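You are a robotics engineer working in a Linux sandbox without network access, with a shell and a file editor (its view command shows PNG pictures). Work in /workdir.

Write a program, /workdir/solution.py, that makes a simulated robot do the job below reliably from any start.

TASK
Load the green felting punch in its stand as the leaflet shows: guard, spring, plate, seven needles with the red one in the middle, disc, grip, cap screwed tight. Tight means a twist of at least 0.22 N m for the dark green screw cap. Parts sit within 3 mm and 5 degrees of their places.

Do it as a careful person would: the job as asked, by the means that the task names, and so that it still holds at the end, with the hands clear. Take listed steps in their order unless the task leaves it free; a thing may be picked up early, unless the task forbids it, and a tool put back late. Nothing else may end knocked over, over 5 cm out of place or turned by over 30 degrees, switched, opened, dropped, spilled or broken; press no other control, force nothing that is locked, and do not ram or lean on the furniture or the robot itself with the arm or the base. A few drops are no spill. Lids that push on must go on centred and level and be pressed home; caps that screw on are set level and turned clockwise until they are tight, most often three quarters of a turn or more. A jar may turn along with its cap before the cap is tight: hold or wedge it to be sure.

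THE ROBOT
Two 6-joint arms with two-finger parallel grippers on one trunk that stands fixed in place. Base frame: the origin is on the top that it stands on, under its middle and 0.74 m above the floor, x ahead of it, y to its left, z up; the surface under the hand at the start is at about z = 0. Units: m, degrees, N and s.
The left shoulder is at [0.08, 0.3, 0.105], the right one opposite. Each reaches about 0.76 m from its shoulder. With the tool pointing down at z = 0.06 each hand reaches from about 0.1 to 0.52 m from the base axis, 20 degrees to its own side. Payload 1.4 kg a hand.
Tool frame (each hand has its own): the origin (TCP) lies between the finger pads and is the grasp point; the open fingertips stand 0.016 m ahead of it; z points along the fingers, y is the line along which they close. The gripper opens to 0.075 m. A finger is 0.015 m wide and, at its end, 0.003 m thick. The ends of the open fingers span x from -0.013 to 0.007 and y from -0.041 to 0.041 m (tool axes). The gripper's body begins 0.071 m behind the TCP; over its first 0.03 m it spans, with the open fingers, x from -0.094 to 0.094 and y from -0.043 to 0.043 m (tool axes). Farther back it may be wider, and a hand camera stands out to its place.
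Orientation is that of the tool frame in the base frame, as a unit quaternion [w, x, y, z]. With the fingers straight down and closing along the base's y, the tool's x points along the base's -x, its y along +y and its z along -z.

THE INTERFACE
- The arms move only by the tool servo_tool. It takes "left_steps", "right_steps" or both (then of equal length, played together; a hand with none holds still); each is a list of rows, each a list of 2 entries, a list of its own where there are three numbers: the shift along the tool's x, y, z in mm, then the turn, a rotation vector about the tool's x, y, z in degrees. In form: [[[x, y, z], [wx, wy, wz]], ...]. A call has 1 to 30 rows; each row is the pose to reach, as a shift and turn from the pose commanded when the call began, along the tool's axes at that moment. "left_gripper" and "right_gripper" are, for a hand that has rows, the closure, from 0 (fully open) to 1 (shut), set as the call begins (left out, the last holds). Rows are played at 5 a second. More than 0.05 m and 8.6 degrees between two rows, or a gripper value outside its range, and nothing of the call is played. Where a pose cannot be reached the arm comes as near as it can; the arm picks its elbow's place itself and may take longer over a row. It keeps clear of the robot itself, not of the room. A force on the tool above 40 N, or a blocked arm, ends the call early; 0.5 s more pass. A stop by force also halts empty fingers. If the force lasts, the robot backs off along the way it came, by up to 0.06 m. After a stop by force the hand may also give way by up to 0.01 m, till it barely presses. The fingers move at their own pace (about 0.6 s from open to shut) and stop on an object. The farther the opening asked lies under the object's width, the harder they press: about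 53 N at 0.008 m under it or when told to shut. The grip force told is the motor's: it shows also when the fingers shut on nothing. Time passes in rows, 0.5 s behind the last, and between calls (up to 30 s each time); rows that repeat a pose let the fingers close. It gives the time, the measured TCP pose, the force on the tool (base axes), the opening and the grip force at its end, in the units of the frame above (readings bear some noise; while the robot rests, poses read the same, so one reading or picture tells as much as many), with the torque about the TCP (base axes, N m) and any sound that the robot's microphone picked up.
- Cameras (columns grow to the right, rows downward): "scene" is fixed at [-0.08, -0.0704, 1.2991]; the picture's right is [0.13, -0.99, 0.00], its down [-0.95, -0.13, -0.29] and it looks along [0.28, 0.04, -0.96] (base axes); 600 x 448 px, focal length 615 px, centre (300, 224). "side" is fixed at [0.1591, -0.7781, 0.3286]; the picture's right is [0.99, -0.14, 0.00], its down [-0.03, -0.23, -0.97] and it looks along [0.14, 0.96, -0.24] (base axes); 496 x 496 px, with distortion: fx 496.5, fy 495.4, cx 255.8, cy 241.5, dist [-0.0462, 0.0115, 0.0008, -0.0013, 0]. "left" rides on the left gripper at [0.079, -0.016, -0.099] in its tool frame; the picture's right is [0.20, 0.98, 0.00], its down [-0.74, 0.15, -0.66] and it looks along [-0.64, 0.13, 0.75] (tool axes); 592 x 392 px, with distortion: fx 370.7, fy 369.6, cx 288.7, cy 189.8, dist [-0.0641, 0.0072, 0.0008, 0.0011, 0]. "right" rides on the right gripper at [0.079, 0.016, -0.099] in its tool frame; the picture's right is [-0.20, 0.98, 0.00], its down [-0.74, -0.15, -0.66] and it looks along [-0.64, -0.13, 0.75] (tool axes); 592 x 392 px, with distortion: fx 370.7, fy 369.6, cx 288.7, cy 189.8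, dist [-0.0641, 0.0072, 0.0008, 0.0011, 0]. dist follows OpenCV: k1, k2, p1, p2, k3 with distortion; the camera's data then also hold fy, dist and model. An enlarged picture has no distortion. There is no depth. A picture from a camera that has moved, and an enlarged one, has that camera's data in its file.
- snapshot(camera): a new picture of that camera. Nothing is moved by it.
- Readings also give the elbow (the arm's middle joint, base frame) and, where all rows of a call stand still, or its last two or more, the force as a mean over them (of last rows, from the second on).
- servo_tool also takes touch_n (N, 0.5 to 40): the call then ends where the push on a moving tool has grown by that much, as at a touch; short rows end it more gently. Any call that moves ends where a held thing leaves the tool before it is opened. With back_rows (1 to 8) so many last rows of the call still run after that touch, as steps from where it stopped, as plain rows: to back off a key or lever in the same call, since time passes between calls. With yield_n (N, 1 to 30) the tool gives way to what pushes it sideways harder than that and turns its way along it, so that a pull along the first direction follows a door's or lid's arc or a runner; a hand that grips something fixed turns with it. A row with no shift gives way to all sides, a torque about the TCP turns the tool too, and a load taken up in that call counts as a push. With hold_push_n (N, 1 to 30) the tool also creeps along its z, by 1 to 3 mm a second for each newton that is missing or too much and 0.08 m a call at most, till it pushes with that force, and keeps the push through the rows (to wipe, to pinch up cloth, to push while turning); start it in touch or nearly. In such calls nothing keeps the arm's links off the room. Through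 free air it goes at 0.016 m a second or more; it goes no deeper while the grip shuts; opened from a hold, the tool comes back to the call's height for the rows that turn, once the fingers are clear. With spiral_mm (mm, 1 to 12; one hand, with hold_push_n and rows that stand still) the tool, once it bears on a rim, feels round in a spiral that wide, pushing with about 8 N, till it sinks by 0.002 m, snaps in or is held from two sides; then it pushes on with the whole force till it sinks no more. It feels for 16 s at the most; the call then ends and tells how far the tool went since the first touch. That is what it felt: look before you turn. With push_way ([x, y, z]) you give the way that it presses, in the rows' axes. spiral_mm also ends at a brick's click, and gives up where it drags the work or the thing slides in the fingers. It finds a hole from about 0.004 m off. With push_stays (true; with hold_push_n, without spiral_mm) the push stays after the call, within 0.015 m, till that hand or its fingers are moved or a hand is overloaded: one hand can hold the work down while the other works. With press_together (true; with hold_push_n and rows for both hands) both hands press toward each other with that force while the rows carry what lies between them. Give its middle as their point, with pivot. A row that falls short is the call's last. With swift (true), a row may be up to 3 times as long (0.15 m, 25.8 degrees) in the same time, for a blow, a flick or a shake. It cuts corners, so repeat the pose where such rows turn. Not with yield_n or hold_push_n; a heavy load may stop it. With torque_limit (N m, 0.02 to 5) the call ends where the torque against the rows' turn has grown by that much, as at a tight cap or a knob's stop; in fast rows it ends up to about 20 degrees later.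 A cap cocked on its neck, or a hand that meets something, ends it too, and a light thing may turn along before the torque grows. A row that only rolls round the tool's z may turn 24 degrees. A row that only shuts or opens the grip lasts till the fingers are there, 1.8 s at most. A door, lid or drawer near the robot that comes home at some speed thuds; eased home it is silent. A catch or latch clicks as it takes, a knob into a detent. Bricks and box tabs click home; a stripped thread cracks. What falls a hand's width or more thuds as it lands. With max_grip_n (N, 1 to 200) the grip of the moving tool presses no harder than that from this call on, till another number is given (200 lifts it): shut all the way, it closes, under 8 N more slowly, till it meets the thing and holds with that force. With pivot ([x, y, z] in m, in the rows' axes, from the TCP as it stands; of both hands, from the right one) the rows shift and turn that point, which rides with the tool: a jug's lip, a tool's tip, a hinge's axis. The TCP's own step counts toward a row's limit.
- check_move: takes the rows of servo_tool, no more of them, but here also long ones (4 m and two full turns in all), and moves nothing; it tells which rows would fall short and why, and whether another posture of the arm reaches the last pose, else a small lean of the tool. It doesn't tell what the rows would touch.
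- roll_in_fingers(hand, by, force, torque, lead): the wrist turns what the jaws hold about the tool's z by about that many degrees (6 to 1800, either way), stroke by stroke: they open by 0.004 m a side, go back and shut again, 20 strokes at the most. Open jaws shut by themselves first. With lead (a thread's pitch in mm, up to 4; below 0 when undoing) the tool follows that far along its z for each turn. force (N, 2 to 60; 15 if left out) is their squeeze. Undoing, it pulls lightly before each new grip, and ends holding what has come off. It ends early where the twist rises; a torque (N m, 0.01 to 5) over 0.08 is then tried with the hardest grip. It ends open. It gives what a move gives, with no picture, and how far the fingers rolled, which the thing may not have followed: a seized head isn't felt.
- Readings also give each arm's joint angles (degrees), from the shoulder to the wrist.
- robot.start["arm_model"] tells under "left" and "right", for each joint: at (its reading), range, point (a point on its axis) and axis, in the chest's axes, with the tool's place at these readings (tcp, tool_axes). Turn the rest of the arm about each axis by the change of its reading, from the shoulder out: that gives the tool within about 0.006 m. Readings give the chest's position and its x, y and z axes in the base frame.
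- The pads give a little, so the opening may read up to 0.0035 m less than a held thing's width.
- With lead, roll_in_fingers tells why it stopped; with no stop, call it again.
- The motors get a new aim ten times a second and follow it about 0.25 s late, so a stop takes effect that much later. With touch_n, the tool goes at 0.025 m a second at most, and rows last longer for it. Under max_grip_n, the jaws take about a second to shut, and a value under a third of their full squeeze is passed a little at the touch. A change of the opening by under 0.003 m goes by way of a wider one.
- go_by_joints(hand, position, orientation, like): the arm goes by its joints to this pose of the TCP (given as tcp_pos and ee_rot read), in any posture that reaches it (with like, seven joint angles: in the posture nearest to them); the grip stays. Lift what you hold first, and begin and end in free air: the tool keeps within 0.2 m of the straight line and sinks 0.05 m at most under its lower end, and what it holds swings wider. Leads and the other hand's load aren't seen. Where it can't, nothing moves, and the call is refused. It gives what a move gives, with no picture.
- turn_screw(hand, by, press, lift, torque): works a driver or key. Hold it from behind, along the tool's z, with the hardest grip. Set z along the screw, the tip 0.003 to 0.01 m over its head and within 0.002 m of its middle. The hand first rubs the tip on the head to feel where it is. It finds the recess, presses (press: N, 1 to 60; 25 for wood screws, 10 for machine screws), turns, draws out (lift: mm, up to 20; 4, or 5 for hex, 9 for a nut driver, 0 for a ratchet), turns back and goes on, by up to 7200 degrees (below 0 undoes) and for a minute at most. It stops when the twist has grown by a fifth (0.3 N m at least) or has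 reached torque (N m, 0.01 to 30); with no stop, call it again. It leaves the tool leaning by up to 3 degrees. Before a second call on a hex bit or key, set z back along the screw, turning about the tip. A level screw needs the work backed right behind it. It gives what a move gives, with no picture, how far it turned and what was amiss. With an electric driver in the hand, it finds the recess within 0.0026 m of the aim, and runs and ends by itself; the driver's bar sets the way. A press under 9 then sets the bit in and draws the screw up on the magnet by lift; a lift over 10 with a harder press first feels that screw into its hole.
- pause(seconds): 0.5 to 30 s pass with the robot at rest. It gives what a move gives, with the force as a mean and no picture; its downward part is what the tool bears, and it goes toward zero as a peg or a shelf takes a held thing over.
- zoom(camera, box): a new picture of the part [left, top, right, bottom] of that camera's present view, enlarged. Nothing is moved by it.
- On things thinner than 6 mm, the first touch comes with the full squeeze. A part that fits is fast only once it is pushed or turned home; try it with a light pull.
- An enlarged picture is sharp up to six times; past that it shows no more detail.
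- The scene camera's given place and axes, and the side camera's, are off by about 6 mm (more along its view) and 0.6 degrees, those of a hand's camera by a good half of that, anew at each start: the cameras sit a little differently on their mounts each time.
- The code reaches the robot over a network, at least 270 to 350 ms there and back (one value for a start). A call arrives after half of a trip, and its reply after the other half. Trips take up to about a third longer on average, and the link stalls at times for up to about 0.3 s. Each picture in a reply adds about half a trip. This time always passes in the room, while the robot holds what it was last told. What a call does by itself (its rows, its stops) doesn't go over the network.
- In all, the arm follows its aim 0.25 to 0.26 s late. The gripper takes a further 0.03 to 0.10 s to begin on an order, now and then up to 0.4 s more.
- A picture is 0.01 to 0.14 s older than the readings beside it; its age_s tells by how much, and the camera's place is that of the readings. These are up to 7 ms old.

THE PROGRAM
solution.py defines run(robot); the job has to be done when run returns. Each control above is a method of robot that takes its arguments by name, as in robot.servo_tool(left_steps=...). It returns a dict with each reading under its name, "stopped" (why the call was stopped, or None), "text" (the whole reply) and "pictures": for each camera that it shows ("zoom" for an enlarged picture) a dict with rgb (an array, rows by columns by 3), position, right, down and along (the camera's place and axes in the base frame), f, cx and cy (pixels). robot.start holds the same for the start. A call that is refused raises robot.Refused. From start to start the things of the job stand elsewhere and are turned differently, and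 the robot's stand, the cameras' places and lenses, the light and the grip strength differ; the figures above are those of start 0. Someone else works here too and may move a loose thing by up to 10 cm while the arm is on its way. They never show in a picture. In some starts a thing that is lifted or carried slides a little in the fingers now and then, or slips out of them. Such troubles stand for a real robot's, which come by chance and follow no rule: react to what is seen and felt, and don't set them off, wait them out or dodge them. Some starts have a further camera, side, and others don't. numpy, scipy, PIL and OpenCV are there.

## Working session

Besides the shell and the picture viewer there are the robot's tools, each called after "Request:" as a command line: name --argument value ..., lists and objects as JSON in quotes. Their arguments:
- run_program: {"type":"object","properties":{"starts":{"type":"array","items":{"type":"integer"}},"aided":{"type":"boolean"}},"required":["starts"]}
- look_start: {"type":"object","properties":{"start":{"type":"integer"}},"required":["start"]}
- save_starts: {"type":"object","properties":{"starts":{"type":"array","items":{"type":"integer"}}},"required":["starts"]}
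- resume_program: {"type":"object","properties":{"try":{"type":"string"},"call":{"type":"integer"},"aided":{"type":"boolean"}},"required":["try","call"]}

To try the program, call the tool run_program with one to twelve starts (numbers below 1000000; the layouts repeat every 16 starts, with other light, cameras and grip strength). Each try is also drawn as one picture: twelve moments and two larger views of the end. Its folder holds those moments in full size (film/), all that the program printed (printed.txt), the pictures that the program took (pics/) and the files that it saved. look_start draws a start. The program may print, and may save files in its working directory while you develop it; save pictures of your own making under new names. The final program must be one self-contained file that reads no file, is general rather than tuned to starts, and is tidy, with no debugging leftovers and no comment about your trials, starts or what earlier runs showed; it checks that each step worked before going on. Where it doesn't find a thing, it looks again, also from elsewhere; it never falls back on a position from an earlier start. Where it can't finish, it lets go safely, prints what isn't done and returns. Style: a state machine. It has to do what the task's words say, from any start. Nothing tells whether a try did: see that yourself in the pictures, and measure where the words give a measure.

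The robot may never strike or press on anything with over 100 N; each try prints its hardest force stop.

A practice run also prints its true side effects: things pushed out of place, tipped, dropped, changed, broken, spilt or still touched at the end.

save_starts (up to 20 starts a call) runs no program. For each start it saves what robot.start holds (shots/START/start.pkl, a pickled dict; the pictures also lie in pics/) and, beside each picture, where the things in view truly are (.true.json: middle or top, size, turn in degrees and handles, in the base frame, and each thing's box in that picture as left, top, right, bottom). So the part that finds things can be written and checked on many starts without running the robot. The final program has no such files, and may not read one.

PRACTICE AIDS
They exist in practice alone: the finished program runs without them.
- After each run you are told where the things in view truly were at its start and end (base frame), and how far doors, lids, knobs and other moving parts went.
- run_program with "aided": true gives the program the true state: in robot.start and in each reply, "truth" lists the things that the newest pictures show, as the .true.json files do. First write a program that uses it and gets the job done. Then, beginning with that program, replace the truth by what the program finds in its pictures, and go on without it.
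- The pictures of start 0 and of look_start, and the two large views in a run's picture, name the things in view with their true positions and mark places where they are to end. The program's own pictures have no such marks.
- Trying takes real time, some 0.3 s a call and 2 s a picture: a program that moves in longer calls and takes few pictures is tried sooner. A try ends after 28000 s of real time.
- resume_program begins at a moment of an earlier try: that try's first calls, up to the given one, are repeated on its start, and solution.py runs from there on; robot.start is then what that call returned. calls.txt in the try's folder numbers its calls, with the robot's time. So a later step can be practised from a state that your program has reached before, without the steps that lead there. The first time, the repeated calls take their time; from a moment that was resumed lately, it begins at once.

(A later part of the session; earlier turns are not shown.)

```bash
cd /workdir && sed -n 1,330p src/job.py
```

```text
@dataclass(frozen=True)
class Part:
    """A part of the punch. Heights are those of its foot above the table."""

    name: str
    shape: object
    width: float    # between the jaws
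    bite: float     # how far the fingertips reach below its top
    stages: tuple   # heights on its way in, each with how well it has to be centred there
    seat: float     # where it rests when it is home
    period: float = 0    # the turn after which it looks the same again, if it is not simply round
    hole: int = 0      # its place among the plate's holes

    @property
    def mouth(self):
        return self.stages[0][0]


NEEDLE_STAGES = ((104, 0.9), (91, 1.2), (70, 1.5))
PARTS = {part.name: part for part in (
    Part("guard", GUARD, 34.0, 5.0, ((96, 1.0), (84, 1.4), (63, 0.4)), 20),
    Part("spring", SPRING, 32.6, 8.0, ((96, 0.8), (78, 0.9)), 55, period=360),
    Part("plate", PLATE, 39.2, 10.0, ((96, 0.6), (80.5, 1.0)), 80, period=60),
    Part("red needle", NEEDLE, 2.0, 12.0, NEEDLE_STAGES, 23),
    *(Part(f"needle {hole}", NEEDLE, 2.0, 12.0, NEEDLE_STAGES, 23, hole=hole) for hole in range(1, 7)),
    Part("disc", DISC, 32.8, 8.0, ((108.5, 0.45), (102.5, 0.6)), 102),
    Part("grip", GRIP, 50.4, 13.0, ((120, 1.0), (96, 0.5), (84, 1.0), (61, 1.2)), 60),
    Part("cap", CAP, 49.0, 24.0, ((121, 1.2), (108, 0.8), (96, 0.7), (89, 1.0)), 89, period=22.5))}
FINGERTIP = np.array([[5.0, 0.0, 16.7], [-5.8, 0.0, 16.1]])
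CRUISE = 58.0
CAP_BITE = 24.0


def grasp_pose(top, bite, heading, lean):
    """The tool pose whose fingertips reach by bite below the top of an upright part, centred on its axis."""
    axes = hand_axes(heading, lean)
    patch = FINGERTIP.mean(0) - np.array([0.17, 0, 0.47]) * bite
    return pose(axes, np.r_[(top - axes @ patch)[:2], top[2] - bite - (FINGERTIP @ axes[2]).min()])


def balls_round(shape, T):
    count = int(shape.high / max(2 * shape.radius, 10)) + 1
    centres = line((0, 0, 0), (0, 0, shape.high), count)[0]
    return np.c_[apply(T, centres), np.full(count, np.hypot(shape.radius, shape.high / count / 2))]


class Job:
    """The state machine. Each state is a method that returns the name of the next."""

    def __init__(self, robot):
        self.rig = Rig(robot)
        self.state = "prepare"
        self.places = {}
        self.fitted = {}
        self.needles = None
        self.arm = self.held = None

    @property
    def part(self):
        return next((part for part in PARTS.values() if part.name not in self.fitted), None)

    def blocks(self, without=None):
        """The obstacles on the table."""
        blocks = [Block(np.eye(4), (0, 0), 48, 45), Block(np.eye(4), (0, 0), 38, 115),
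                  Block(upright([-70, 0, 0]), (65, 0), 26, 900)]
        if without is None:
            blocks.append(Block(np.eye(4), (2000, 2000), 0, CRUISE - 20))
        for name, T in self.places.items():
            if name == "barrel":
                blocks += [Block(T, (41, 61), 0, 12), Block(T, (37, 44), 0, 56)]
                blocks += [Block(T, (0, 0), 26, self.stack().high)] if without != name else []
            elif name == "rack":
                blocks += [Block(T, (26, 112), 0, 8), Block(T, (16, 110), 0, 46)]
                blocks += [Block(T, (2, 90), 3, 88)] if without != name else []
            elif name == "leaflet":
                blocks.append(Block(T @ pose(rot([0, 0.42, 0]), [0, 0, 0]) @ upright([30, 0, 0]), (30, 212), 0, 300))
            elif name != without:
                blocks.append(Block(T, (0, 0), PARTS[name].shape.radius, PARTS[name].shape.high))
        return blocks

    def stack(self):
        """What shows of the stand and the punch, in the barrel's frame."""
        parts = [(PARTS[name].shape, T) for name, T in self.fitted.items() if name in ("plate", "disc", "grip", "cap")]
        return Group([(STAND, np.eye(4)), (BARREL, np.eye(4)), *parts])

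    def park(self):
        for arm in self.rig.arms:
            self.rig.travel(arm, arm.rest, self.blocks())

    def prepare(self):
        """Place each hand's camera on its hand by the sight of the open fingers."""
        for arm in self.rig.arms:
            view = self.rig.look(arm, arm.tool()[:3, 3], 40)
            view.T = arm.told_mount
            T, support = find(view, Jaws(arm.opening), np.eye(4), tilt=0.35, spin=0.35, span=12, depths=range(-9, 10, 3))
            note("mount", arm.side, T[:3, 3], support); show("mount", [view], [(Jaws(arm.opening), T)])  #dev
            arm.mount = inv(T) @ arm.told_mount
            self.rig.travel(arm, arm.rest, [Block(np.eye(4), (2000, 2000), 0, 90)])
        return "survey"

    def survey(self):
        self.park()
        self.places = {name: T for name, T in survey_table(self.rig).items() if name not in self.fitted}
        self.needles = None
        return "calibrate"

    def calibrate(self):
        """Learn each arm's errors by looking at the barrel from several sides."""
        rig, barrel = self.rig, self.places["barrel"]
        target = apply(barrel, [0, 0, 78])
        for arm in (arm for arm in rig.arms if len(arm.sightings) < 4):
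            radial = bearing(target[:2] - arm.kin.base)
            for swerve, slope, far in ((0, 44, 250), (0, 52, 170), (-35, 36, 190), (0, 28, 240), (35, 40, 180)):
                first = not arm.sightings
                q = rig.vantage(arm, [target], lambda b, e, d: abs(b - radial - swerve) / 20 + abs(e - slope) / 10 + abs(d - far) / 40,
                                self.blocks(), rig.bulk(rig.other(arm)), berth=30 if first else 18)
                rig.travel(arm, q, self.blocks())
                view = rig.look(arm, target, 85 if first else 45)
                T, support = find(view, BARREL, barrel, spin=10, span=60 if first else 20, tilts=(-6, 0, 6) if first else (0,),
                                  spins=(-7, 0, 7) if first else (0,), depths=range(-24, 25, 8) if first else range(-8, 9, 4))
                note("calibrate", arm.side, q, apply(T, [0, 0, 78]) - target, np.degrees(rotvec(T[:3, :3])), support); show("cal", [view], [(BARREL, T)])  #dev
                if support > 0.5:
                    arm.learn(T, barrel, 85, spin=1.0)
            note("errors", arm.side, arm.errors, arm.misfit(arm.errors)[10:].reshape(-1, 6).std(0))  #dev
            if len(arm.sightings) < 4:
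                raise Trouble(f"the {arm.side} camera does not find the barrel")
            rig.travel(arm, arm.rest, self.blocks())
        return "choose"

    def choose(self):
        if self.part is None:
            return "tighten"
        if self.part.shape is not NEEDLE:
            return "pick"
        return "read_rack" if self.needles is None else "draw"

    def plan_place(self, arm, part, held):
        """The turn of a held part about the barrel's axis that keeps the hand in line with its arm and in free space."""
        rig, barrel = self.rig, self.places["barrel"]
        other, best = rig.other(arm), (0.0, None)
        bulk, blocks = rig.bulk(other, other.rest), self.blocks("barrel")
        straight = bearing(barrel[:2, 3] - arm.kin.base) - bearing(held[1, :2]) + 90 - bearing(barrel[:2, 0])
        turns = straight + np.sign(arm.kin.base[1]) * np.array([0, -15, 15, -30, 30, -45, 45])
        if part.shape is PLATE:
            turns = turns + wrap(30 - turns, 60)
        for rank, turn in enumerate(turns):
            postures = [arm.solve(barrel @ upright(UP * height, turn) @ inv(held))
                        for height in (part.mouth + 22, part.stages[-1][0])]
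            room = min(15, *(rig.room(arm, q, blocks, part.width + 10, bulk) for q in postures))
            if room - 0.5 * rank > best[0]:
                best = room - 0.5 * rank, turn
            if room >= 15:
                break
        return best[1]

    def plan_grasp(self, part, top, lift, blocks, across=None, refused=()):
        """The arm, heading and lean with which to take a part."""
        rig, options, best = self.rig, [], (np.inf,)
        for arm, lean, heading in itertools.product(rig.arms, range(5, 61, 5), range(-180, 180, 10)):
            reach = top[:2] - arm.kin.base
            cost = abs(lean - 20) / 5 + abs(wrap(heading - bearing(reach))) / 30 + max(np.linalg.norm(reach) - 330, 0) / 60
            cost += 0 if across is None else max(abs(wrap(heading - across, 180)) - 35, 0) / 10
            cost += sum(3 for a, h, n in refused if a is arm and abs(wrap(h - heading)) <= 20 and abs(n - lean) <= 5)
            options.append((cost, arm, heading, lean))
        for cost, arm, heading, lean in sorted(options, key=lambda option: option[0]):
            if cost >= best[0]:
                break
            T, other = grasp_pose(top, part.bite, heading, lean), rig.other(arm)
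            postures = [arm.solve(raised(T, height)) for height in (0, lift)]
            if min(map(arm.kin.margin, postures)) < 4:
                continue
            room = min(rig.room(arm, q, blocks, part.width + 12, rig.bulk(other, other.rest)) for q in postures)
            cost += 0.1 * max(10 - room, 0) ** 2
            held = inv(T) @ upright(top - UP * part.shape.high)
            if room > 0 and cost < best[0] and self.plan_place(arm, part, held) is not None:
                best = cost, arm, heading, lean
        if len(best) == 1:
            raise Trouble(f"no hand can take the {part.name}")
        note("grasp plan", part.name, best[0], best[1].side, best[2:])  #dev
        return best[1:]

    def approach(self, part, top, lift, blocks, across=None):
        """Bring an open hand over a part. Returns its heading and lean."""
        rig, refused = self.rig, []
        for _ in range(8):
            arm, heading, lean = self.plan_grasp(part, top, lift, blocks, across, refused)
            grasp, other = grasp_pose(top, part.bite, heading, lean), rig.other(arm)
            hover = raised(grasp, part.bite + max(20, CRUISE - top[2]))
            postures = [arm.solve(T) for T in (hover, grasp, raised(grasp, lift))]
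            if min(gap(rig.bulk(arm, q)[:-len(LIMBS) + 1], rig.bulk(other)) for q in postures) < 30:
                rig.travel(other, other.rest, self.blocks())
            rig.grip(arm, part.width + 12)
            rig.travel(arm, postures[0], self.blocks())
            if rig.allowed(arm, [*postures, arm.solve(raised(grasp, -4))]):
                self.arm = arm
                return heading, lean
            refused.append((arm, heading, lean))
        raise Trouble(f"the robot is in its own way at the {part.name}")

    def take(self, part, T, heading, lean, lift):
        """Close the hand on a part that stands at T, and lift it."""
        rig, arm, shape = self.rig, self.arm, part.shape
        grasp = grasp_pose(apply(T, [0, 0, shape.high]), part.bite, heading, lean)
        over = raised(grasp, part.bite + 5)
        rig.line(arm, over, pace=6)
        rig.trim(arm, over, FINGERTIP[0], within=1.5)
        rig.line(arm, raised(arm.tool(), (grasp - arm.tool())[2, 3]), pace=3, free=False)
        if (arm.tool() - grasp)[2, 3] > 4:
            raise Trouble(f"the fingers do not get down beside the {part.name}")
        rig.trim(arm, grasp, FINGERTIP[0], within=0.7 if shape is NEEDLE else 1.0)
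        note("at grasp", (inv(grasp) @ arm.tool())[:3, 3])  #dev
        self.held = inv(arm.tool()) @ T
        self.held[1, 3] = 0
        rig.grip(arm, 0, force=25)
        note("gripped", arm.opening)  #dev
        if abs(arm.opening - part.width + 1) > 3:
            raise Trouble(f"the jaws have not closed on the {part.name}")
        arm.load = balls_round(shape, self.held)
        rig.line(arm, raised(arm.tool(), lift), pace=5 if shape is NEEDLE else 10)

    def pick(self):
        """Take a loose part from the table."""
        rig, part = self.rig, self.part
        shape, known = part.shape, self.places[part.name]
        heading, lean = self.approach(part, apply(known, [0, 0, shape.high]), CRUISE, self.blocks(part.name))
        arm = self.arm
        view = rig.look(arm, apply(known, [0, 0, shape.high / 2]), 45)
        jaws = [(Jaws(arm.opening), arm.tool())]
        spins = np.arange(12) * part.period / 12 if part.period else (0,)
        T, support = find(view, shape, known, jaws, tilt=0.5, spin=0.01 + part.period, span=20, spins=spins, keep=5)
        note("seen", part.name, (T - known)[:3, 3], tilt_of(T), support); show("see " + part.name, [view], [(shape, T)], jaws)  #dev
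        if support < 0.45:
            raise Trouble(f"the {part.name} is not where it was")
        if support > 0.55 and shape is not SPRING:
            in_hand = inv(arm.tool()) @ T
            arm.learn(T, pose(levelled(T), known[:3, 3]), shape.high, doubt=3.0)
            T = arm.tool() @ in_hand
            foot = T[:3, 3]
        else:
            foot = view.on_level(view.project(apply(T, [0, 0, shape.high])), shape.high) * [1, 1, 0]
        self.take(part, pose(levelled(T), foot), heading, lean, CRUISE)
        del self.places[part.name]
        return "carry"

    def rack_view(self, arm, point, radius, slots):
        """A view of the rack, and the rack's pose in it."""
        view = self.rig.look(arm, point, radius)
        shape = Group([(RACK, np.eye(4)), *((NEEDLE, upright(SLOTS[k])) for k in slots)])
        jaws = [(Jaws(arm.opening), arm.tool())]
        T, support = find(view, shape, self.places["rack"], jaws, tilt=0.02, spin=3, span=12, depths=(-5, 0, 5), spins=(-2, 0, 2))
        note("rack", arm.side, (T - self.places["rack"])[:3, 3], apart(T, self.places["rack"])[1], tilt_of(T), support); show("rack", [view], [(shape, T)], jaws)  #dev
        if support < 0.4:
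            raise Trouble("the rack is not where it was")
        return view, T

    def read_rack(self):
        """See which slots of the rack hold a needle, and which of these is red."""
        rig, rack = self.rig, self.places["rack"]
        target, across = apply(rack, [0, 0, 65]), bearing(rack[:2, 0])
        arm = min(rig.arms, key=lambda arm: np.linalg.norm(target[:2] - arm.kin.base))
        other = rig.other(arm)
        rig.travel(other, other.rest, self.blocks())
        rig.grip(arm, 14)
        q = rig.vantage(arm, apply(rack, SLOTS + UP * NEEDLE.high),
                        lambda b, e, d: abs(wrap(b - across, 180)) / 20 + abs(e - 40) / 10 + abs(d - 215) / 40,
                        self.blocks(), rig.bulk(other), extent=12)
        rig.travel(arm, q, self.blocks())
        view, T = self.rack_view(arm, target, 90, range(len(SLOTS)))
        self.places["rack"], self.needles = upright(T[:3, 3] * [1, 1, 0], bearing(T[:2, 0])), {}
        for k, slot in enumerate(SLOTS):
            needle, (support,) = find_needle([view], T @ upright(slot), 40, 75, span=3, swing=5)
            red, green, _ = np.median(needle_colours(view, needle, np.arange(PAINT + 2, 75)), 0)
            note(" slot", k, support, red, green, _, apply(inv(T) @ needle, [0, 0, 70]) - slot)  #dev
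            if support > 0.3:
                self.needles[k] = green < 0.55 * red
        return "draw"

    def draw(self):
        """Draw a needle out of the rack."""
        part, rack = self.part, self.places["rack"]
        slots = [k for k, red in self.needles.items() if red == (part.hole == 0)]
        if not slots:
            raise Trouble(f"the rack does not hold the {part.name}")
        slot, lift = slots[0], 88
        top = apply(rack, SLOTS[slot] + UP * NEEDLE.high)
        heading, lean = self.approach(part, top, lift, self.blocks("rack"), bearing(rack[:2, 0]))
        view, rack = self.rack_view(self.arm, top - UP * 35, 55, self.needles)
        T, (support,) = find_needle([view], rack @ upright(SLOTS[slot]), 40, 75, span=3, swing=5)
        note("needle", slot, apply(inv(rack) @ T, [0, 0, 70]) - SLOTS[slot], tilt_of(T), support); show("see needle", [view], [(NEEDLE, T)], [(RACK, rack)])  #dev
        if support < 0.3:
            raise Trouble(f"the {part.name} is not in its slot")
        del self.needles[slot]
        self.take(part, upright(apply(T, [0, 0, 45]) - UP * 45), heading, lean, lift)
        return "carry"

    def goal(self, height):
        """The pose of the present part at a height over its place."""
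        aside = apply(self.fitted["plate"], HOLES[self.part.hole]) * [1, 1, 0] if self.part.hole else 0
        return self.places["barrel"] @ upright(aside + UP * height, self.turn)

    def watch(self, target, postures):
        """The posture in which the other hand's camera sees a target from the side, clear of the working arm."""
        rig, arm = self.rig, self.arm
        other, bulk = rig.other(arm), np.vstack([rig.bulk(arm, q) for q in postures])
        own = bearing(target - (arm.tool(postures[0]) @ arm.mount)[:3, 3])
        if other.opening < 70:
            rig.grip(other, 75)
        sight = target - (other.tool() @ other.mount)[:3, 3]
        if (abs(wrap(bearing(sight) - own, 180)) > 55 and np.linalg.norm(sight) < 240
                and rig.sees(other, other.q, target, 28, bulk) and rig.room(other, other.q, (), other=bulk) > 5):
            return other.q + other.slack
        return rig.vantage(other, [target], lambda b, e, d: abs(abs(wrap(b - own)) - 90) / 20 + abs(e - 30) / 12 + d / 80,
                           self.blocks(), bulk, extent=38)

    def carry(self):
        """Bring the part over its place, and the other hand's camera beside it."""
        rig, arm, part = self.rig, self.arm, self.part
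        load, arm.load = arm.load, arm.load[:0]
        self.turn = self.plan_place(arm, part, self.held)
        arm.load = load
        if self.turn is None:
            raise Trouble(f"the {part.name} cannot be held over the barrel")
        postures = [arm.solve(self.goal(height) @ inv(self.held)) for height in (part.mouth + 17, part.stages[-1][0])]
        other, watch = rig.other(arm), self.watch(self.goal(part.mouth + part.shape.high / 5)[:3, 3], postures)
        if rig.room(other, watch, ()) < 12:
            if rig.room(arm, postures[0], ()) < 5:
                rig.travel(other, other.rest, self.blocks())
            rig.travel(arm, postures[0], self.blocks())
```

```bash
cd /workdir && sed -n '331,$p' src/job.py; cat src/dev.py; cat exp/e8.py
```

```text
        rig.travel(other, watch, self.blocks())
        rig.travel(arm, postures[0], self.blocks())
        rig.travel(other, watch, self.blocks())
        return "insert"

    def barrel_views(self, low, high, others=()):
        """Both hands' views of the punch between two heights; the arms' errors are set right by it."""
        barrel, stack, views = self.places["barrel"], self.stack(), []
        others = [*others, *((Jaws(each.opening), each.tool()) for each in self.rig.arms)]
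        for arm in (self.arm, self.rig.other(self.arm)):
            view = self.rig.look(arm, apply(barrel, [0, 0, (low + high) / 2]), max((high - low) / 2 + 8, 38))
            T, support = find(view, stack, barrel, others, tilt=0.1, spin=0.1, span=8, depths=(0,))
            if support > 0.4 and self.part and self.part.shape in (NEEDLE, DISC):
                T = fit([view], PLATE, T @ self.fitted["plate"], [*others, (BARREL, T)], tilt=0.1, spin=5.0, reaches=(0.7, 0.35, 0.15))[0]
                if arm is self.arm:
                    self.fitted["plate"] = upright(UP * PARTS["plate"].seat, bearing((inv(barrel) @ T)[:2, 0]))
                T = T @ inv(self.fitted["plate"])
            shift = apply(barrel, [0, 0, 95]) - apply(T, [0, 0, 95])
            note("  register", arm.side, shift, support)  #dev
            if support < 0.4:
                show("lost", [view], [(stack, T)], others)  #dev
                raise Trouble(f"the {arm.side} camera does not find the barrel")
            arm.errors[6:9] += shift
            view.T = shifted(view.T, shift)
            views.append(view)
        return views

    def measure(self):
        """See where the held part is. Returns its pose."""
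        arm, part, shape = self.arm, self.part, self.part.shape
        guess = arm.tool() @ self.held
        top = apply(guess, [0, 0, shape.high - (part.bite if shape is NEEDLE else 0)])[2]
        views = self.barrel_views(70, top, [(shape, guess)])
        guess = arm.tool() @ self.held
        others = [(self.stack(), self.places["barrel"]), (Jaws(part.width), arm.tool())]
        if shape is NEEDLE:
            T, support = find_needle(views, guess, max(2, 106 - guess[2, 3]), shape.high - part.bite - 1)
        else:
            T, support = find_in_pair(views, shape, guess, others, tilt=3, spin=0.01 + part.period, span=8, keep=2)
        note("measure", part.name, "foot", (T - self.goal(0))[:3, 3], "tilt", np.degrees(T[:2, 2]), "change", (T - guess)[:3, 3], np.array(support), true_place(part, self)); show("measure " + part.name, views, [(shape, T), others[0]], others)  #dev
        if min(support) < 0.25:
            raise Trouble(f"the {part.name} is not seen in the hand")
        self.held = inv(arm.tool()) @ T
        if not part.period:
            self.held = self.held @ upright([0, 0, 0], -bearing((inv(guess) @ T)[:2, 0]))
        return T

    def centre(self, height, within):
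        """Centre the held part over its place. Returns the height of its foot."""
        arm, part = self.arm, self.part
        T = arm.tool() @ self.held if height == part.mouth else self.measure()
        point = UP * min(part.mouth - height, part.shape.high) * (part.shape in (GUARD, SPRING, NEEDLE))
        for attempt in range(4):
            goal = self.goal(height if height == part.mouth else T[2, 3])
            centred = np.linalg.norm((apply(T, point) - goal[:3, 3])[:2]) < within and tilt_of(T) < 2
            if centred and attempt if height == part.mouth else centred or T[2, 3] > height + 5:
                break
            self.rig.trim(arm, goal @ inv(self.held), apply(self.held, point), within=0.8 * within)
            T = self.measure()
        return T[2, 3]

    def insert(self):
        """Lower the part into its place stage by stage, centring it at each, and let it go."""
        rig, arm, part = self.rig, self.arm, self.part
        self.measure()
        rig.line(arm, self.goal(part.mouth + 0.5) @ inv(self.held), pace=3)
        now = part.mouth
        for height, within in part.stages:
            if height < part.mouth:
                rig.line(arm, raised(arm.tool(), height - now), pace=max(2.0, (now - height) / 8), free=False)
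                note("lowered", (arm.tool() @ self.held - self.goal(0))[:3, 3], arm.force)  #dev
            now = self.centre(height, within)
            if now > height + 5:
                raise Trouble(f"the {part.name} does not go in")
        rig.grip(arm, part.width + 8)
        arm.load = arm.load[:0]
        top = max(self.stack().high, now + part.shape.high, part.seat + part.shape.high)
        rig.line(arm, raised(arm.tool(), top + 12 - apply(arm.tool(), FINGERTIP)[:, 2].min()), pace=8)
        return "check"

    def check(self):
        """See that the part sits in its place."""
        part, barrel = self.part, self.places["barrel"]
        seat = self.goal(part.seat)
        views = self.barrel_views(65, max(part.seat + part.shape.high, 110), [(part.shape, seat)])
        if part.shape is NEEDLE:
            T, support = seat, [warmth(view.sample(view.project(apply(seat, [[0, 0, 78]])))) for view in views]
        else:
            T, support = find_in_pair(views, part.shape, seat, [(self.stack(), barrel)], tilt=3, spin=0.01 + part.period, span=6, keep=2, spins=(-6, -3, 0, 3, 6) if part.period else (0,))
        note("placed", part.name, (T - self.goal(0))[:3, 3], tilt_of(T), np.array(support).ravel(), true_place(part, self)); show("placed " + part.name, views, [(part.shape, T)], [(self.stack(), barrel)])  #dev
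        self.fitted[part.name] = upright((inv(barrel) @ seat)[:3, 3], bearing((inv(barrel) @ T)[:2, 0]))
        return "choose"

    def plan_strokes(self, top):
        """The arm, lean and headings of the best clockwise stroke round the cap."""
        rig, options, blocks = self.rig, [], self.blocks("barrel")
        for arm, lean in itertools.product(rig.arms, range(0, 31, 5)):
            other, stroke = rig.other(arm), []
            bulk, radial = rig.bulk(other, other.rest), bearing(top[:2] - arm.kin.base)
            for heading in radial + np.arange(90, -91, -10):
                postures = [arm.solve(grasp_pose(top, bite, heading, lean)) for bite in (CAP_BITE + 5, -18)]
                free = min(rig.room(arm, q, blocks, 65, bulk) for q in postures) > 15
                stroke = [*stroke[-10:], heading] if free else []
                if stroke:
                    options.append((len(stroke) - lean / 10 - abs(np.mean(stroke) - radial) / 100, arm, lean, stroke))
        return max(options, key=lambda option: option[0])[1:]

    def tighten(self):
        rig, barrel = self.rig, self.places["barrel"]
        cap = barrel @ self.fitted.pop("cap")
        top = apply(cap, [0, 0, CAP.high])
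        arm, lean, headings = self.plan_strokes(top)
        note("strokes", arm.side, lean, headings[0], headings[-1], EXP)
        self.arm, other = arm, rig.other(arm)
        postures = [arm.solve(grasp_pose(top, bite, heading, lean)) for bite in (-15, CAP_BITE) for heading in headings[::2]]
        watch = rig.vantage(other, [top - UP * 35], lambda b, e, d: abs(e - 30) / 12 + d / 80, self.blocks(), np.vstack([rig.bulk(arm, q) for q in postures]))
        rig.travel(other, watch, self.blocks())
        rig.grip(arm, 65)
        rig.travel(arm, postures[0], self.blocks())
        def look():
            views = self.barrel_views(65, 135, [(CAP, cap)])
            T, support = find_in_pair(views, CAP, cap, [(self.stack(), barrel), (Jaws(arm.opening), arm.tool())], tilt=3, spin=22.5, span=4, keep=2, spins=np.arange(0, 22.5, 2.8))
            note("cap", (T - barrel)[:3, 3], tilt_of(T), wrap(bearing(T[:2, 0]), 22.5), np.array(support), true_place(PARTS["cap"], self), [(t["yaw"], t["tilt"]) for t in DEV["last"]["truth"] if t["name"] in (NAMES["cap"], NAMES["barrel"])]); show("cap", views, [(CAP, T)])
            return T
        cap = look()
        for stroke in range(7):
            top = np.r_[barrel[:2, 3], cap[2, 3] + CAP.high]
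            grasp = grasp_pose(top, CAP_BITE, headings[0], lean)
            if not stroke: rig.line(arm, grasp, pace=5)
            rig.take_hold(arm)
            rig.trim(arm, grasp, np.zeros(3), within=0.8)
            rig.grip(arm, 0, force=EXP["force"])
            path = [arm.solve(grasp_pose(top - UP * (EXP["press"] + (headings[0] - h) / 120), CAP_BITE, h, lean)) for h in np.arange(headings[0], headings[-1] - 1, -4)]
            for k in range(1, len(path), EXP["rows"]):
                stopped = rig.follow(arm, path[k:k + EXP["rows"]], free=False, **EXP["opt"])
                note(" turned", round(headings[0] - bearing(arm.tool()[:2, 1]) + 90, 1), "at", apply(arm.tool() @ inv(grasp), top) - top, "lead", arm.command - arm.q, "F", arm.force, "M", arm.moment, DEV["last"].get(arm.side + "_grasp_force"))
                if stopped: break
            rig.grip(arm, 65)
            cap = look()
            now = bearing(arm.tool()[:2, 1]) - 90
            rig.follow(arm, [arm.solve(grasp_pose(top, CAP_BITE, h, lean)) for h in np.linspace(headings[0] + wrap(now - headings[0]), headings[0], 16)])
            cap = look()
        rig.line(arm, raised(arm.tool(), CAP_BITE + 15))
        self.fitted["cap"] = inv(barrel) @ cap
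        return "clear"

    def clear(self):
        self.park()
        return None


def run(robot):
    job = Job(robot)
    job = resumed(job, robot)  #dev
    while job.state:
        if checkpoint(job): break  #dev
        try:
            job.state = getattr(job, job.state)()
        except Trouble as trouble:
            note("TROUBLE", job.state, trouble)  #dev
            job.troubles = getattr(job, "troubles", 0) + 1
            if job.state not in ("pick", "draw", "read_rack") or len(job.arm.load) or job.troubles > 3: print(job.state, trouble); break
            job.state = "survey"


import os, pickle, time, json
np.set_printoptions(precision=2, suppress=True, linewidth=190)
DEV = dict(calls=[], records=[], n=0, time=0, truth={}, log=None, dir='dbg')
def note(*a):
    if DEV['log'] is None: DEV['log'] = open('notes.txt', 'w')
    print(f"[{DEV['n']}]", *[round(float(x), 2) if isinstance(x, (float, np.floating)) else x for x in a], file=DEV['log'], flush=True)
def record(kind, **k): DEV['records'].append(dict(k, kind=kind, n=DEV['n']))
def show(tag, views, items=(), others=()):
    os.makedirs(DEV['dir'], exist_ok=True); ims = []
    record('show', tag=tag, views=[v.T for v in views], poses=[T for _, T in items])
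    for view in views:
        im = np.ascontiguousarray(view.rgb[:, :, ::-1]).copy()
        for k, (sh, T) in enumerate(items):
            p, t = visible_outline(view, sh, T, [o for o in list(items) + list(others) if o[0] is not sh])
            for u in view.project(apply(T, p)): cv2.circle(im, tuple(np.round(u * 16).astype(int)), 10, [(255, 0, 255), (0, 255, 255), (255, 128, 0)][k % 3], -1, cv2.LINE_AA, 4)
        ims.append(im[::-1, ::-1] if view.T[2, 1] > 0 else im)
    h = max(i.shape[0] for i in ims)
    cv2.imwrite(f"{DEV['dir']}/{DEV['n']:04d}_{tag.replace(' ', '_')}.jpg", np.hstack([np.pad(i, ((0, h - i.shape[0]), (0, 0), (0, 0))) for i in ims]), [cv2.IMWRITE_JPEG_QUALITY, 92])
NAMES = dict(barrel='green punch barrel', rack='beech needle rack', leaflet='punch leaflet', guard='clear guard tube', spring='guard spring', plate='white needle plate', disc='black pressure disc', grip='orange grip ring', cap='dark green screw cap')
def true_place(part, job):
    tr = DEV.get('last', {}).get('truth', []); c = job.goal(0)[:3, 3]
    ts = [t for t in tr if t['name'] == NAMES.get(part.name) or (part.shape is NEEDLE and 'needle' in t['name'] and t['name'] not in NAMES.values() and np.linalg.norm(np.array(t['centre'][:2]) * 1000 - c[:2]) < 5)]
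    return ' '.join(f"TRUE {np.round(np.array(t['centre'][:2]) * 1000 - c[:2])} t{t.get('tilt')} z{t.get('foot_top_z')}" for t in ts)
RESUME, STOP = None, None
def _plain(o): return {k: v for k, v in o.__dict__.items() if k not in ('rig', 'arm', 'kin', 'robot', 'arms')}
def checkpoint(job):
    note('STATE', job.state, job.part.name if job.part else '', 't', DEV['time'])
    os.makedirs('state', exist_ok=True)
    pickle.dump(dict(job=_plain(job), arm=job.arm and job.arm.side, arms=[_plain(a) for a in job.rig.arms], n=DEV['n']), open(f"state/{DEV['n']}.pkl", 'wb'))
    return STOP and STOP(job)
def resumed(job, robot):
    if RESUME:
        d = pickle.load(open(f'/workdir/runs/{RESUME[0]}/state/{RESUME[1]}.pkl', 'rb')); job.__dict__.update(d['job']); DEV['n'] = d['n']
        for a, x in zip(job.rig.arms, d['arms']):
            a.__dict__.update(x)
            if a.side == d['arm']: job.arm = a
    return job
class Recorder:
    def __init__(s, robot):
        s.r, s.start, s.Refused = robot, robot.start, robot.Refused
        if RESUME: s.start = pickle.load(open(f'/workdir/runs/{RESUME[0]}/calls.pkl', 'rb'))
        s.file = open('calls.pkl', 'wb'); pickle.dump(s.start, s.file)
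    def __getattr__(s, name):
        def call(**k):
            try: r = getattr(s.r, name)(**k)
            except s.Refused as e:
                pickle.dump((name, k, str(e)), s.file); note('REFUSED', name, e); raise
            DEV['n'] += 1; DEV['time'] = r.get('time', DEV['time']); DEV['last'] = r
            for l in r.get('text', '').split('\n'):
                if 'sound' in l or 'heard' in l: note('SOUND', l)
            keep = dict(r, pictures={c: dict(p, rgb=cv2.imencode('.png', p['rgb'])[1]) for c, p in r.get('pictures', {}).items()})
            keep['n'] = DEV['n']; pickle.dump((name, k, keep), s.file); s.file.flush()
            return r
        return call
_run = run
def run(robot):
    t = time.time()
    try: _run(Recorder(robot))
    finally:
        pickle.dump(DEV['records'], open('records.pkl', 'wb')); note('real', time.time() - t, 'cpu', time.process_time())
import os
for n in list(PARTS):
    if n not in ("cap",): PARTS[n] = PARTS[n]
_st = int(os.getcwd().split('start')[-1]) if 'start' in os.getcwd() else 11
EXP = {11: dict(force=12, press=1.5, rows=5, opt={}), 12: dict(force=8, press=1.5, rows=5, opt={}), 13: dict(force=20, press=1.5, rows=5, opt={}),
       14: dict(force=15, press=1.5, rows=26, opt=dict(torque_limit=0.3)), 15: dict(force=15, press=0, rows=26, opt={}), 19: dict(force=40, press=3, rows=5, opt={})}[_st]
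Job.part = property(lambda self: None if "cap" in self.fitted else PARTS["cap"])
```

```bash
cd /workdir && cat lib.py fake.py mont.py ed.py tm.py; ls runs
```

```text
import pickle,sys,glob,os,json,time
exec(compile(''.join(open(f'/workdir/src/{n}.py').read() for n in ('kin','vis','shapes','arm','scene','job','dev') if os.path.exists(f'/workdir/src/{n}.py')),'/workdir/solution.py','exec'))
from mont import montage
DEV['dir']='/workdir/v/dbg'; DEV['log']=sys.stdout
def calls(run):
    f=open(f'/workdir/runs/{run}/calls.pkl','rb'); start=pickle.load(f); out={}
    while True:
        try: c=pickle.load(f)
        except Exception: return start,out
        if not isinstance(c[2],str): out[c[2].get('n',len(out)+1)]=c
def pic(c):
    p=list(c[2]['pictures'].values())[0]; return dict(p,rgb=cv2.imdecode(p['rgb'],1))
def recs(run): return pickle.load(open(f'/workdir/runs/{run}/records.pkl','rb'))
def overlay(view,items,scale=1,others=()):
    im=cv2.resize(view.rgb[:,:,::-1],None,fx=scale,fy=scale,interpolation=cv2.INTER_CUBIC)
    for k,(sh,T) in enumerate(items):
        p,t=visible_outline(view,sh,T,others)
        for u in (view.project(apply(T,p))+.5)*scale-.5: cv2.circle(im,tuple(np.round(u*16).astype(int)),12,(255,0,255),-1,cv2.LINE_AA,4)
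    return np.ascontiguousarray(im[::-1,::-1]) if view.T[2,1]>0 else im
import inspect
def tune(make,samples,keys=None,its=10,tilt=3,spin=.01,shift=5,reach0=4):
    d={k:p.default for k,p in inspect.signature(make).parameters.items()}; ks=keys or list(d)
    for it in range(its):
        sh=make(**d); shs=[make(**{**d,k:d[k]+.001}) for k in ks]; A=np.eye(len(ks))*2.; b=np.zeros(len(ks)); sup=[]
        reach=reach0 if it<3 else 2 if it<6 else 1
        for x in samples:
            v,T,oth=x
            if shift>.01: T,_=fit([v],sh,T,oth,spin=spin,tilt=tilt,shift=shift,reaches=(reach/5,)); x[1]=T
            eye=apply(inv(T),v.eye); p,t=visible_outline(v,sh,T,oth)
            if len(p)<5: continue
            uv,nn=in_picture(v,T,p,t); o,c=nearest_edges(v,uv,nn,reach); w=c/(1+(o/(.7*reach))**2)**2; sup.append(np.mean(c*(abs(o)<1)))
            Jp=edge_jacobian(v,apply(T,p),nn,apply(T,[0,0,sh.high])); Jd=[]
            for s2 in shs:
                p2=s2.outline(eye)[0]; p2=p2[cdist(p,p2).argmin(1)]; Jd.append(np.clip(((v.project(apply(T,p2))-uv)*nn).sum(1)/.001,-30,30))
            Jd=np.array(Jd).T; P=np.diag(1/np.r_[[shift]*3,np.radians([tilt]*3)]**2)
            Hpp=Jp.T@(Jp*w[:,None])+P; Hpd=Jp.T@(Jd*w[:,None]); gp=Jp.T@(w*o)
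            A+=Jd.T@(Jd*w[:,None])-Hpd.T@np.linalg.solve(Hpp,Hpd); b+=Jd.T@(w*o)-Hpd.T@np.linalg.solve(Hpp,gp)
        for k,s in zip(ks,np.linalg.solve(A,b)): d[k]+=s
    print({k:round(float(x),2) for k,x in d.items()},len(samples),np.round(np.percentile(sup,[10,50,90]),2)); return make(**d)
def plot(series,size=(330,300),title='',lim=None,lines=False):
    im=np.full((size[1],size[0],3),255,np.uint8); al=np.vstack([s for s in series if len(s)] or [np.zeros((1,2))])
    lo,hi=(al.min(0),al.max(0)) if lim is None else np.array(lim,float); sp=np.maximum(hi-lo,1e-3); lo=lo-.08*sp; sp=sp*1.14
    f=lambda p:(int((p[0]-lo[0])/sp[0]*size[0]),int(size[1]-(p[1]-lo[1])/sp[1]*size[1]))
    for ax in (0,1):
        st=min([m*10.**e for m in (1,2,5) for e in range(-3,4)],key=lambda s:abs(np.log(sp[ax]/s/7)))
        for v in np.arange(np.ceil(lo[ax]/st),(lo[ax]+sp[ax])/st)*st:
            a,b=lo.copy(),lo+sp; a[ax]=b[ax]=v; cv2.line(im,f(a),f(b),(150,)*3 if abs(v)<1e-9 else (225,)*3); cv2.putText(im,f'{v:g}',(f(a)[0]+1,f(a)[1]-2),0,.33,(0,0,0))
    C=[(200,60,0),(0,0,220),(0,150,0),(200,0,200),(0,160,220),(0,0,0)]
    for k,s in enumerate(series):
        for p in s: cv2.circle(im,f(p),2,C[k%6],-1)
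        if lines and len(s): cv2.polylines(im,[np.array([f(p) for p in s])],False,C[k%6])
    cv2.putText(im,title,(40,14),0,.45,(0,0,0)); cv2.rectangle(im,(0,0),(size[0]-1,size[1]-1),(0,0,0)); return im
def shown(run,n,C=None,R=None,tag=''):
    C=C or calls(run)[1]; R=R or recs(run); r=[r for r in R if r['kind']=='show' and r['n']==n and tag in r['tag']][0]; vs=[]
    for k,T in enumerate(r['views']):
        v=View(pic(C[n-len(r['views'])+1+k])); v.T=T; vs.append(v)
    return vs,r['poses']
# dry run: ideal kinematic robot, blank pictures, vision stubbed
import sys,pickle,os,json,glob,time
os.makedirs('/tmp/fake',exist_ok=True); src=open('/workdir/solution.py').read(); os.chdir('/tmp/fake')
exec(compile(src,'/workdir/solution.py','exec'))
class Fake:
    class Refused(Exception): pass
    def __init__(s,st):
        s.start=pickle.load(open(f'/workdir/shots/{st}/start.pkl','rb'))
        s.start['truth']=[t for k in (st%16,st%16+16) for f in glob.glob(f'/workdir/shots/{k}/pics/*.true.json') for t in json.load(open(f))['things']]
        if st%16 in(1,13): s.start['truth'].append(dict(name='green punch barrel',centre=[.265,.02,.07] if st==1 else [.215,-.03,.07],yaw=-90))
        s.A={h:Arm(h,s.start) for h in('left','right')}; s.T={h:a.kin.forward(a.q) for h,a in s.A.items()}; s.w={h:.075 for h in s.A}; s.t=0
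    def reply(s):
        r=dict(stopped=None,text='',time=s.t,truth=s.start['truth'])
        for h,T in s.T.items():
            x,y,z,w=Rotation.from_matrix(T[:3,:3]).as_quat(); r.update({h+'_ee_rot':[w,x,y,z],h+'_tcp_pos':T[:3,3]/1000,h+'_gripper_width':s.w[h],h+'_wrist_force':[0,0,0],h+'_moment':[0,0,0]})
        return r
    def servo_tool(s,**k):
        for h in s.T:
            if h+'_steps' in k: a,b=k[h+'_steps'][-1]; s.T[h]=s.T[h]@pose(rot(np.radians(b)),a); s.t+=.9+.2*len(k[h+'_steps'])
            if h+'_gripper' in k: s.w[h]=.075*(1-k[h+'_gripper']) or s.w[h]-.012
        return s.reply()
    def go_by_joints(s,**k): s.t+=1; return s.reply()
    def check_move(s,**k): s.t+=.3; return dict(text='ok')
    def zoom(s,camera,box):
        p=dict(s.start['pictures'][camera]); s.t+=.5
        if camera in s.T: C=s.T[camera]@s.A[camera].told_mount; p.update(position=C[:3,3]/1000,right=C[:3,0],down=C[:3,1],along=C[:3,2])
        return dict(pictures=dict(zoom=p),truth=s.start['truth'])
Arm.LAG=Arm.LAG*0+.06; Arm.PLAY=Arm.PLAY*0
find=lambda v,s,T,*a,**k:(T,.9)
find_in_pair=lambda v,s,T,*a,**k:(T,[.9,.9])
fit=lambda v,s,T,*a,**k:(T,[.9]*len(v))
find_needle=lambda v,T,*a,**k:(T,[.9]*len(v))
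COL=itertools.cycle([0,0,1,0,0,0,0])
needle_colours=lambda *a:np.array([[200,40,40.] if next(COL) else [200,190,40]])
show=lambda *a,**k:None
for st in sys.argv[1:]:
    DEV.update(n=0,log=None); t=time.time(); f=Fake(int(st))
    try: run(f)
    except Trouble as e: print('TROUBLE',e)
    print(st,DEV['n'],round(f.t),round(time.time()-t),' '.join(l.split('plan')[1].strip().replace('needle ','n').replace('left ','L').replace('right ','R').replace(', ',',') for l in open('notes.txt') if 'grasp plan' in l),[l for l in open('notes.txt') if 'TROUBLE' in l][:2])
import sys, cv2, numpy as np
def montage(files, cols, out, scale=1.0, labels=True):
    ims=[]
    for f in files:
        im = cv2.imread(f) if isinstance(f,str) else f
        if scale!=1: im=cv2.resize(im,None,fx=scale,fy=scale,interpolation=cv2.INTER_AREA if scale<1 else cv2.INTER_CUBIC)
        if labels and isinstance(f,str):
            im=im.copy(); t='/'.join(f.split('/')[-3:]).replace('pics/','').replace('.png','')
            cv2.putText(im,t,(3,12),0,0.42,(0,0,0),3); cv2.putText(im,t,(3,12),0,0.42,(0,255,255),1)
        ims.append(im)
    h=max(i.shape[0] for i in ims); w=max(i.shape[1] for i in ims)
    rows=(len(ims)+cols-1)//cols
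    M=np.zeros((rows*h,cols*w,3),np.uint8)
    for k,i in enumerate(ims):
        r,c=divmod(k,cols); M[r*h:r*h+i.shape[0],c*w:c*w+i.shape[1]]=i
    cv2.imwrite(out,M)
if __name__=='__main__':
    montage(sys.argv[4:],int(sys.argv[2]),sys.argv[1],float(sys.argv[3]))
def sub(f,*pairs):
    s=open(f).read()
    for a,b in pairs:
        assert a in s,(f,a); s=s.replace(a,b)
    open(f,'w').write(s)
def between(f,a,b,new):
    s=open(f).read(); i=s.index(a); j=s.index(b,i+1) if b else len(s); open(f,'w').write(s[:i]+new+s[j:])
import sys,os,re
run=sys.argv[1]; L=[l.split() for l in open(f'runs/{run}/notes.txt') if ' STATE ' in l]; prev=None; out=[]
for l in L:
    n=int(l[0][1:-1]); t=float(l[-1]); m=os.path.getmtime(f'runs/{run}/state/{n}.pkl')
    if prev and n>prev[0]: out.append(f"{prev[3]}:{n-prev[0]}c/{t-prev[1]:.0f}s/{m-prev[2]:.0f}")
    prev=(n,t,m,' '.join(l[2:-2]) if l[2] in('pick','draw') else l[2][:3])
print(' '.join(out))
002_start0
003_start0
004_start0
004_start5
005_start5
006_start0
006_start12
006_start14
006_start8
008_start0
008_start1
008_start10
008_start2
008_start3
008_start4
008_start5
008_start6
008_start8
008_start9
009_start0
009_start3
009_start4
009_start5
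010_start0
010_start7
011_start7
011_start8
012_start0
012_start3
013_start11
013_start12
013_start13
013_start14
013_start15
013_start19
```

```bash
cd /workdir && for s in 11 12 15 19; do echo == $s; grep -v "trim\|register" runs/013_start$s/notes.txt | tail -14 | cut -c1-260; done; grep -n "REFUSED" -B2 -A2 runs/013_start14/notes.txt | cut -c1-300
```

```text
== 11
[218]  turned 59.3 at [-1.51 -0.13 -1.31] lead [-0.52  0.86  0.67  0.38  0.69  1.1 ] F [-1.5 -0.2  2.7] M [ 0.06 -0.03  0.11] 15.6
[219]  turned 79.3 at [-1.23  0.06 -1.31] lead [-0.32 -1.26  0.8   0.31  1.08  1.33] F [3.5 4.4 3.6] M [0.07 0.02 0.13] 15.7
[220]  turned 99.4 at [-1.77  0.56 -1.46] lead [-0.41 -0.99  0.51  0.63  1.09  1.13] F [5.2 5.3 3. ] M [0.1  0.04 0.14] 14.9
[223] cap [ 2.23 -0.43 84.02] 2.45 -10.03 [0.71 0.39] TRUE [0. 0.] t0 z[0.084, 0.128] [(-168.0, 0), (-92.0, 0)]
[226] cap [ 0.1   1.54 83.78] 3.58 -10.63 [0.47 0.43] TRUE [0. 0.] t0 z[0.084, 0.128] [(-168.0, 0), (-92.0, 0)]
[231]  turned 19.5 at [-0.25 -0.1  -0.66] lead [-0.32  1.03 -1.   -0.77  0.74  1.09] F [-4.6 -4.  -0.4] M [-0.01  0.09  0.1 ] 8.1
[232]  turned 39.7 at [-0.32  0.43 -0.82] lead [-0.35  0.7  -0.62 -1.08  0.81  0.92] F [-4.6 -2.7 -0.3] M [0.   0.13 0.1 ] 8.4
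[233]  turned 59.5 at [-1.13  0.47 -0.65] lead [-0.56 -1.02  0.67  0.56  0.64  0.94] F [ 2.3  3.7 -0.6] M [0.09 0.01 0.1 ] 7.9
[234]  turned 79.5 at [-1.28  1.28 -1.29] lead [-0.67 -1.04  0.59  0.72  0.62  0.76] F [4.3 5.5 1.8] M [0.1  0.07 0.12] 7.8
[235]  turned 99.4 at [-1.19  2.01 -1.3 ] lead [-0.66 -1.2   0.82  0.63  0.83  0.89] F [4.5 5.4 2. ] M [0.08 0.08 0.1 ] 7.6
[238] cap [ 2.17 -0.53 83.31] 3.33 0.05 [0.73 0.43] TRUE [0. 0.] t0 z[0.083, 0.127] [(90.0, 0), (-92.0, 0)]
[241] cap [ 0.18  0.14 82.93] 1.17 -0.14 [0.32 0.63] TRUE [0. 0.] t0 z[0.083, 0.127] [(90.0, 0), (-92.0, 0)]
[242] STATE clear  t 370.2
[248] real 536.7 cpu 15.92
== 12
[199]  turned 59.4 at [-0.21 -0.42 -0.04] lead [-0.28 -0.79  0.97  0.6   0.59  1.22] F [3.8 4.7 3.4] M [ 0.07 -0.02  0.15] 8.3
[200]  turned 79.4 at [-0.65 -0.03 -0.15] lead [-0.37 -0.67  0.86  0.69  0.59  1.08] F [4.8 3.6 3.9] M [0.08 0.04 0.11] 7.9
[201]  turned 99.5 at [-1.06  0.53 -0.26] lead [-0.46 -0.71  0.94  0.64  0.6   0.89] F [2.4 3.3 2.6] M [0.02 0.01 0.13] 7.8
[204] cap [ 2.47 -0.59 83.61] 3.1 1.81 [0.68 0.45] TRUE [0. 0.] t0 z[0.084, 0.128] [(69.0, 0), (-92.0, 0)]
[207] cap [-0.12  1.15 83.48] 2.81 1.63 [0.46 0.61] TRUE [0. 0.] t0 z[0.084, 0.128] [(69.0, 0), (-92.0, 0)]
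[211]  turned 19.5 at [ 0.71 -1.01  0.6 ] lead [-0.28  0.9  -0.87 -1.22  0.16  1.09] F [-3.3 -4.3  0.3] M [-0.1   0.11  0.13] 10.5
[212]  turned 39.5 at [ 0.2  -1.05  0.38] lead [-0.21  0.87 -0.83 -1.31  0.46  1.23] F [-3.9 -3.4  1. ] M [-0.06  0.12  0.13] 10.6
[213]  turned 59.2 at [-1.25 -0.77  0.8 ] lead [-0.5  -0.68  1.03  0.31  0.38  1.23] F [2.9 4.1 3.8] M [0.02 0.05 0.11] 10.5
[214]  turned 79.6 at [-1.46 -0.39  0.42] lead [-0.4  -0.71  1.02  0.31  0.62  0.9 ] F [2.8 3.9 2.2] M [0.04 0.02 0.13] 10.3
[215]  turned 99.5 at [-1.69  0.18  0.38] lead [-0.41 -0.7   1.05  0.36  0.77  0.93] F [3.7 4.  2.4] M [0.05 0.03 0.13] 9.9
[218] cap [ 2.22 -0.46 83.62] 2.17 -6.5 [0.74 0.36] TRUE [0. 0.] t0 z[0.083, 0.127] [(-30.0, 0), (-92.0, 0)]
[221] cap [ 0.08  0.4  82.12] 2.79 -7.48 [0.43 0.63] TRUE [0. 0.] t0 z[0.083, 0.127] [(-30.0, 0), (-92.0, 0)]
[222] STATE clear  t 310.3
[228] real 484.36 cpu 15.69
== 15
[168]  turned 99.5 at [-1.32  0.65 -0.76] lead [-0.31 -1.02  0.32  0.9   1.31  0.97] F [4.6 5.1 0.9] M [0.13 0.05 0.11] 11.4
[171] cap [ 2.09 -0.72 85.77] 2.68 0.89 [0.73 0.43] TRUE [0. 0.] t0 z[0.086, 0.13] [(1.0, 0), (-92.0, 0)]
[174] cap [ 0.21  0.99 85.88] 1.75 0.73 [0.41 0.57] TRUE [0. 0.] t0 z[0.086, 0.13] [(1.0, 0), (-92.0, 0)]
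[178]  turned 99.2 at [-0.99  1.13 -0.26] lead [-0.32 -1.4   0.84  0.52  1.4   1.3 ] F [4.3 5.8 1.1] M [0.11 0.06 0.11] 9.7
[181] cap [ 1.73 -0.68 85.14] 2.54 -6.51 [0.75 0.53] TRUE [0. 0.] t0 z[0.085, 0.129] [(-97.0, 0), (-92.0, 0)]
[184] cap [-0.28  1.47 85.29] 1.88 -6.72 [0.42 0.69] TRUE [0. 0.] t0 z[0.085, 0.129] [(-97.0, 0), (-92.0, 0)]
[189]  turned 99.3 at [-1.35  0.9  -1.42] lead [-0.41 -1.44  0.64  0.6   1.23  1.1 ] F [3.9 5.5 1.2] M [0.12 0.06 0.11] 14.9
[192] cap [ 1.54 -0.08 86.09] 1.74 7.98 [0.4 0.3] TRUE [0. 0.] t0 z[0.084, 0.128] [(165.0, 0), (-92.0, 0)]
[195] cap [ 0.12  0.26 84.09] 1.26 7.64 [0.57 0.65] TRUE [0. 0.] t0 z[0.084, 0.128] [(165.0, 0), (-92.0, 0)]
[199]  turned 99.6 at [-1.35 -0.47 -0.48] lead [-0.54 -1.1   0.51  0.55  0.58  0.76] F [2.5 4.1 1.8] M [0.1  0.05 0.13] 14.3
[202] cap [ 1.91 -0.71 83.35] 2.73 -3.68 [0.76 0.5 ] TRUE [0. 0.] t0 z[0.083, 0.127] [(63.0, 0), (-92.0, 0)]
[205] cap [-0.1   1.47 83.68] 1.8 -3.87 [0.47 0.64] TRUE [0. 0.] t0 z[0.083, 0.127] [(63.0, 0), (-92.0, 0)]
[206] STATE clear  t 307.2
[212] real 459.66 cpu 15.87
== 19
[229]  turned 59.5 at [-0.09 -0.62 -1.21] lead [0.43 1.09 0.87 0.48 0.7  1.17] F [ 0.7 -0.2  4.3] M [0.04 0.01 0.14] 36.7
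[230]  turned 79.6 at [-0.44 -0.37 -1.26] lead [ 0.27  1.1  -0.82  0.47  0.48  0.94] F [-2.7 -5.3 -0.1] M [0.03 0.06 0.09] 36.3
[231]  turned 99.5 at [-0.14 -0.59 -1.36] lead [ 0.45  1.   -0.67  0.36  0.73  1.18] F [-2.7 -4.7 -0.7] M [0.05 0.03 0.1 ] 36.5
[234] cap [ 0.44  0.19 84.84] 0.35 -8.91 [0.53 0.65] TRUE [0. 0.] t0 z[0.084, 0.128] [(-145.0, 0), (-92.0, 0)]
[237] cap [ 0.25  1.05 83.87] 1.98 -9.65 [0.49 0.58] TRUE [0. 0.] t0 z[0.084, 0.128] [(-145.0, 0), (-92.0, 0)]
[241]  turned 19.4 at [-0.39  0.3  -0.82] lead [ 0.28 -0.75  1.   -0.93  0.68  1.08] F [3.7 3.3 3.1] M [-0.02  0.08  0.1 ] 32.6
[242]  turned 39.4 at [-0.73  0.13 -0.99] lead [ 0.24 -0.53  0.77 -0.74  0.66  1.1 ] F [4.  2.  2.8] M [-0.01  0.07  0.11] 32.3
[243]  turned 59.4 at [-0.51 -0.04 -1.28] lead [0.32 0.93 1.03 0.39 0.74 1.16] F [ 1.2 -1.4  3.3] M [0.06 0.04 0.09] 32.8
[244]  turned 79.4 at [-0.67  0.47 -1.31] lead [ 0.34  1.02 -0.74  0.51  0.91  1.08] F [-3.4 -4.8  0.1] M [0.04 0.03 0.1 ] 32.6
[245]  turned 99.4 at [-0.76  0.76 -1.61] lead [ 0.2   0.87 -0.58  0.39  0.71  1.04] F [-2.5 -6.1  0. ] M [0.07 0.04 0.11] 32.5
[248] cap [-0.53 -0.24 82.77] 3.59 4.57 [0.55 0.49] TRUE [0. 0.] t0 z[0.083, 0.127] [(117.0, 0), (-92.0, 0)]
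[251] cap [ 0.14  1.06 83.07] 2.21 4.12 [0.57 0.7 ] TRUE [0. 0.] t0 z[0.083, 0.127] [(117.0, 0), (-92.0, 0)]
[252] STATE clear  t 370.4
[258] real 560.72 cpu 16.68
23-[75] gripped 47.6
24-[76] STATE carry cap t 107.2
25:[81] REFUSED go_by_joints it found no way there; nothing moved
26:[83] REFUSED go_by_joints it found no way there; nothing moved
27:[85] REFUSED go_by_joints it found no way there; nothing moved
28-[85] STATE insert cap t 122.3
29-[86]   register right [-2.28 -1.44 -0.05] 0.74
```

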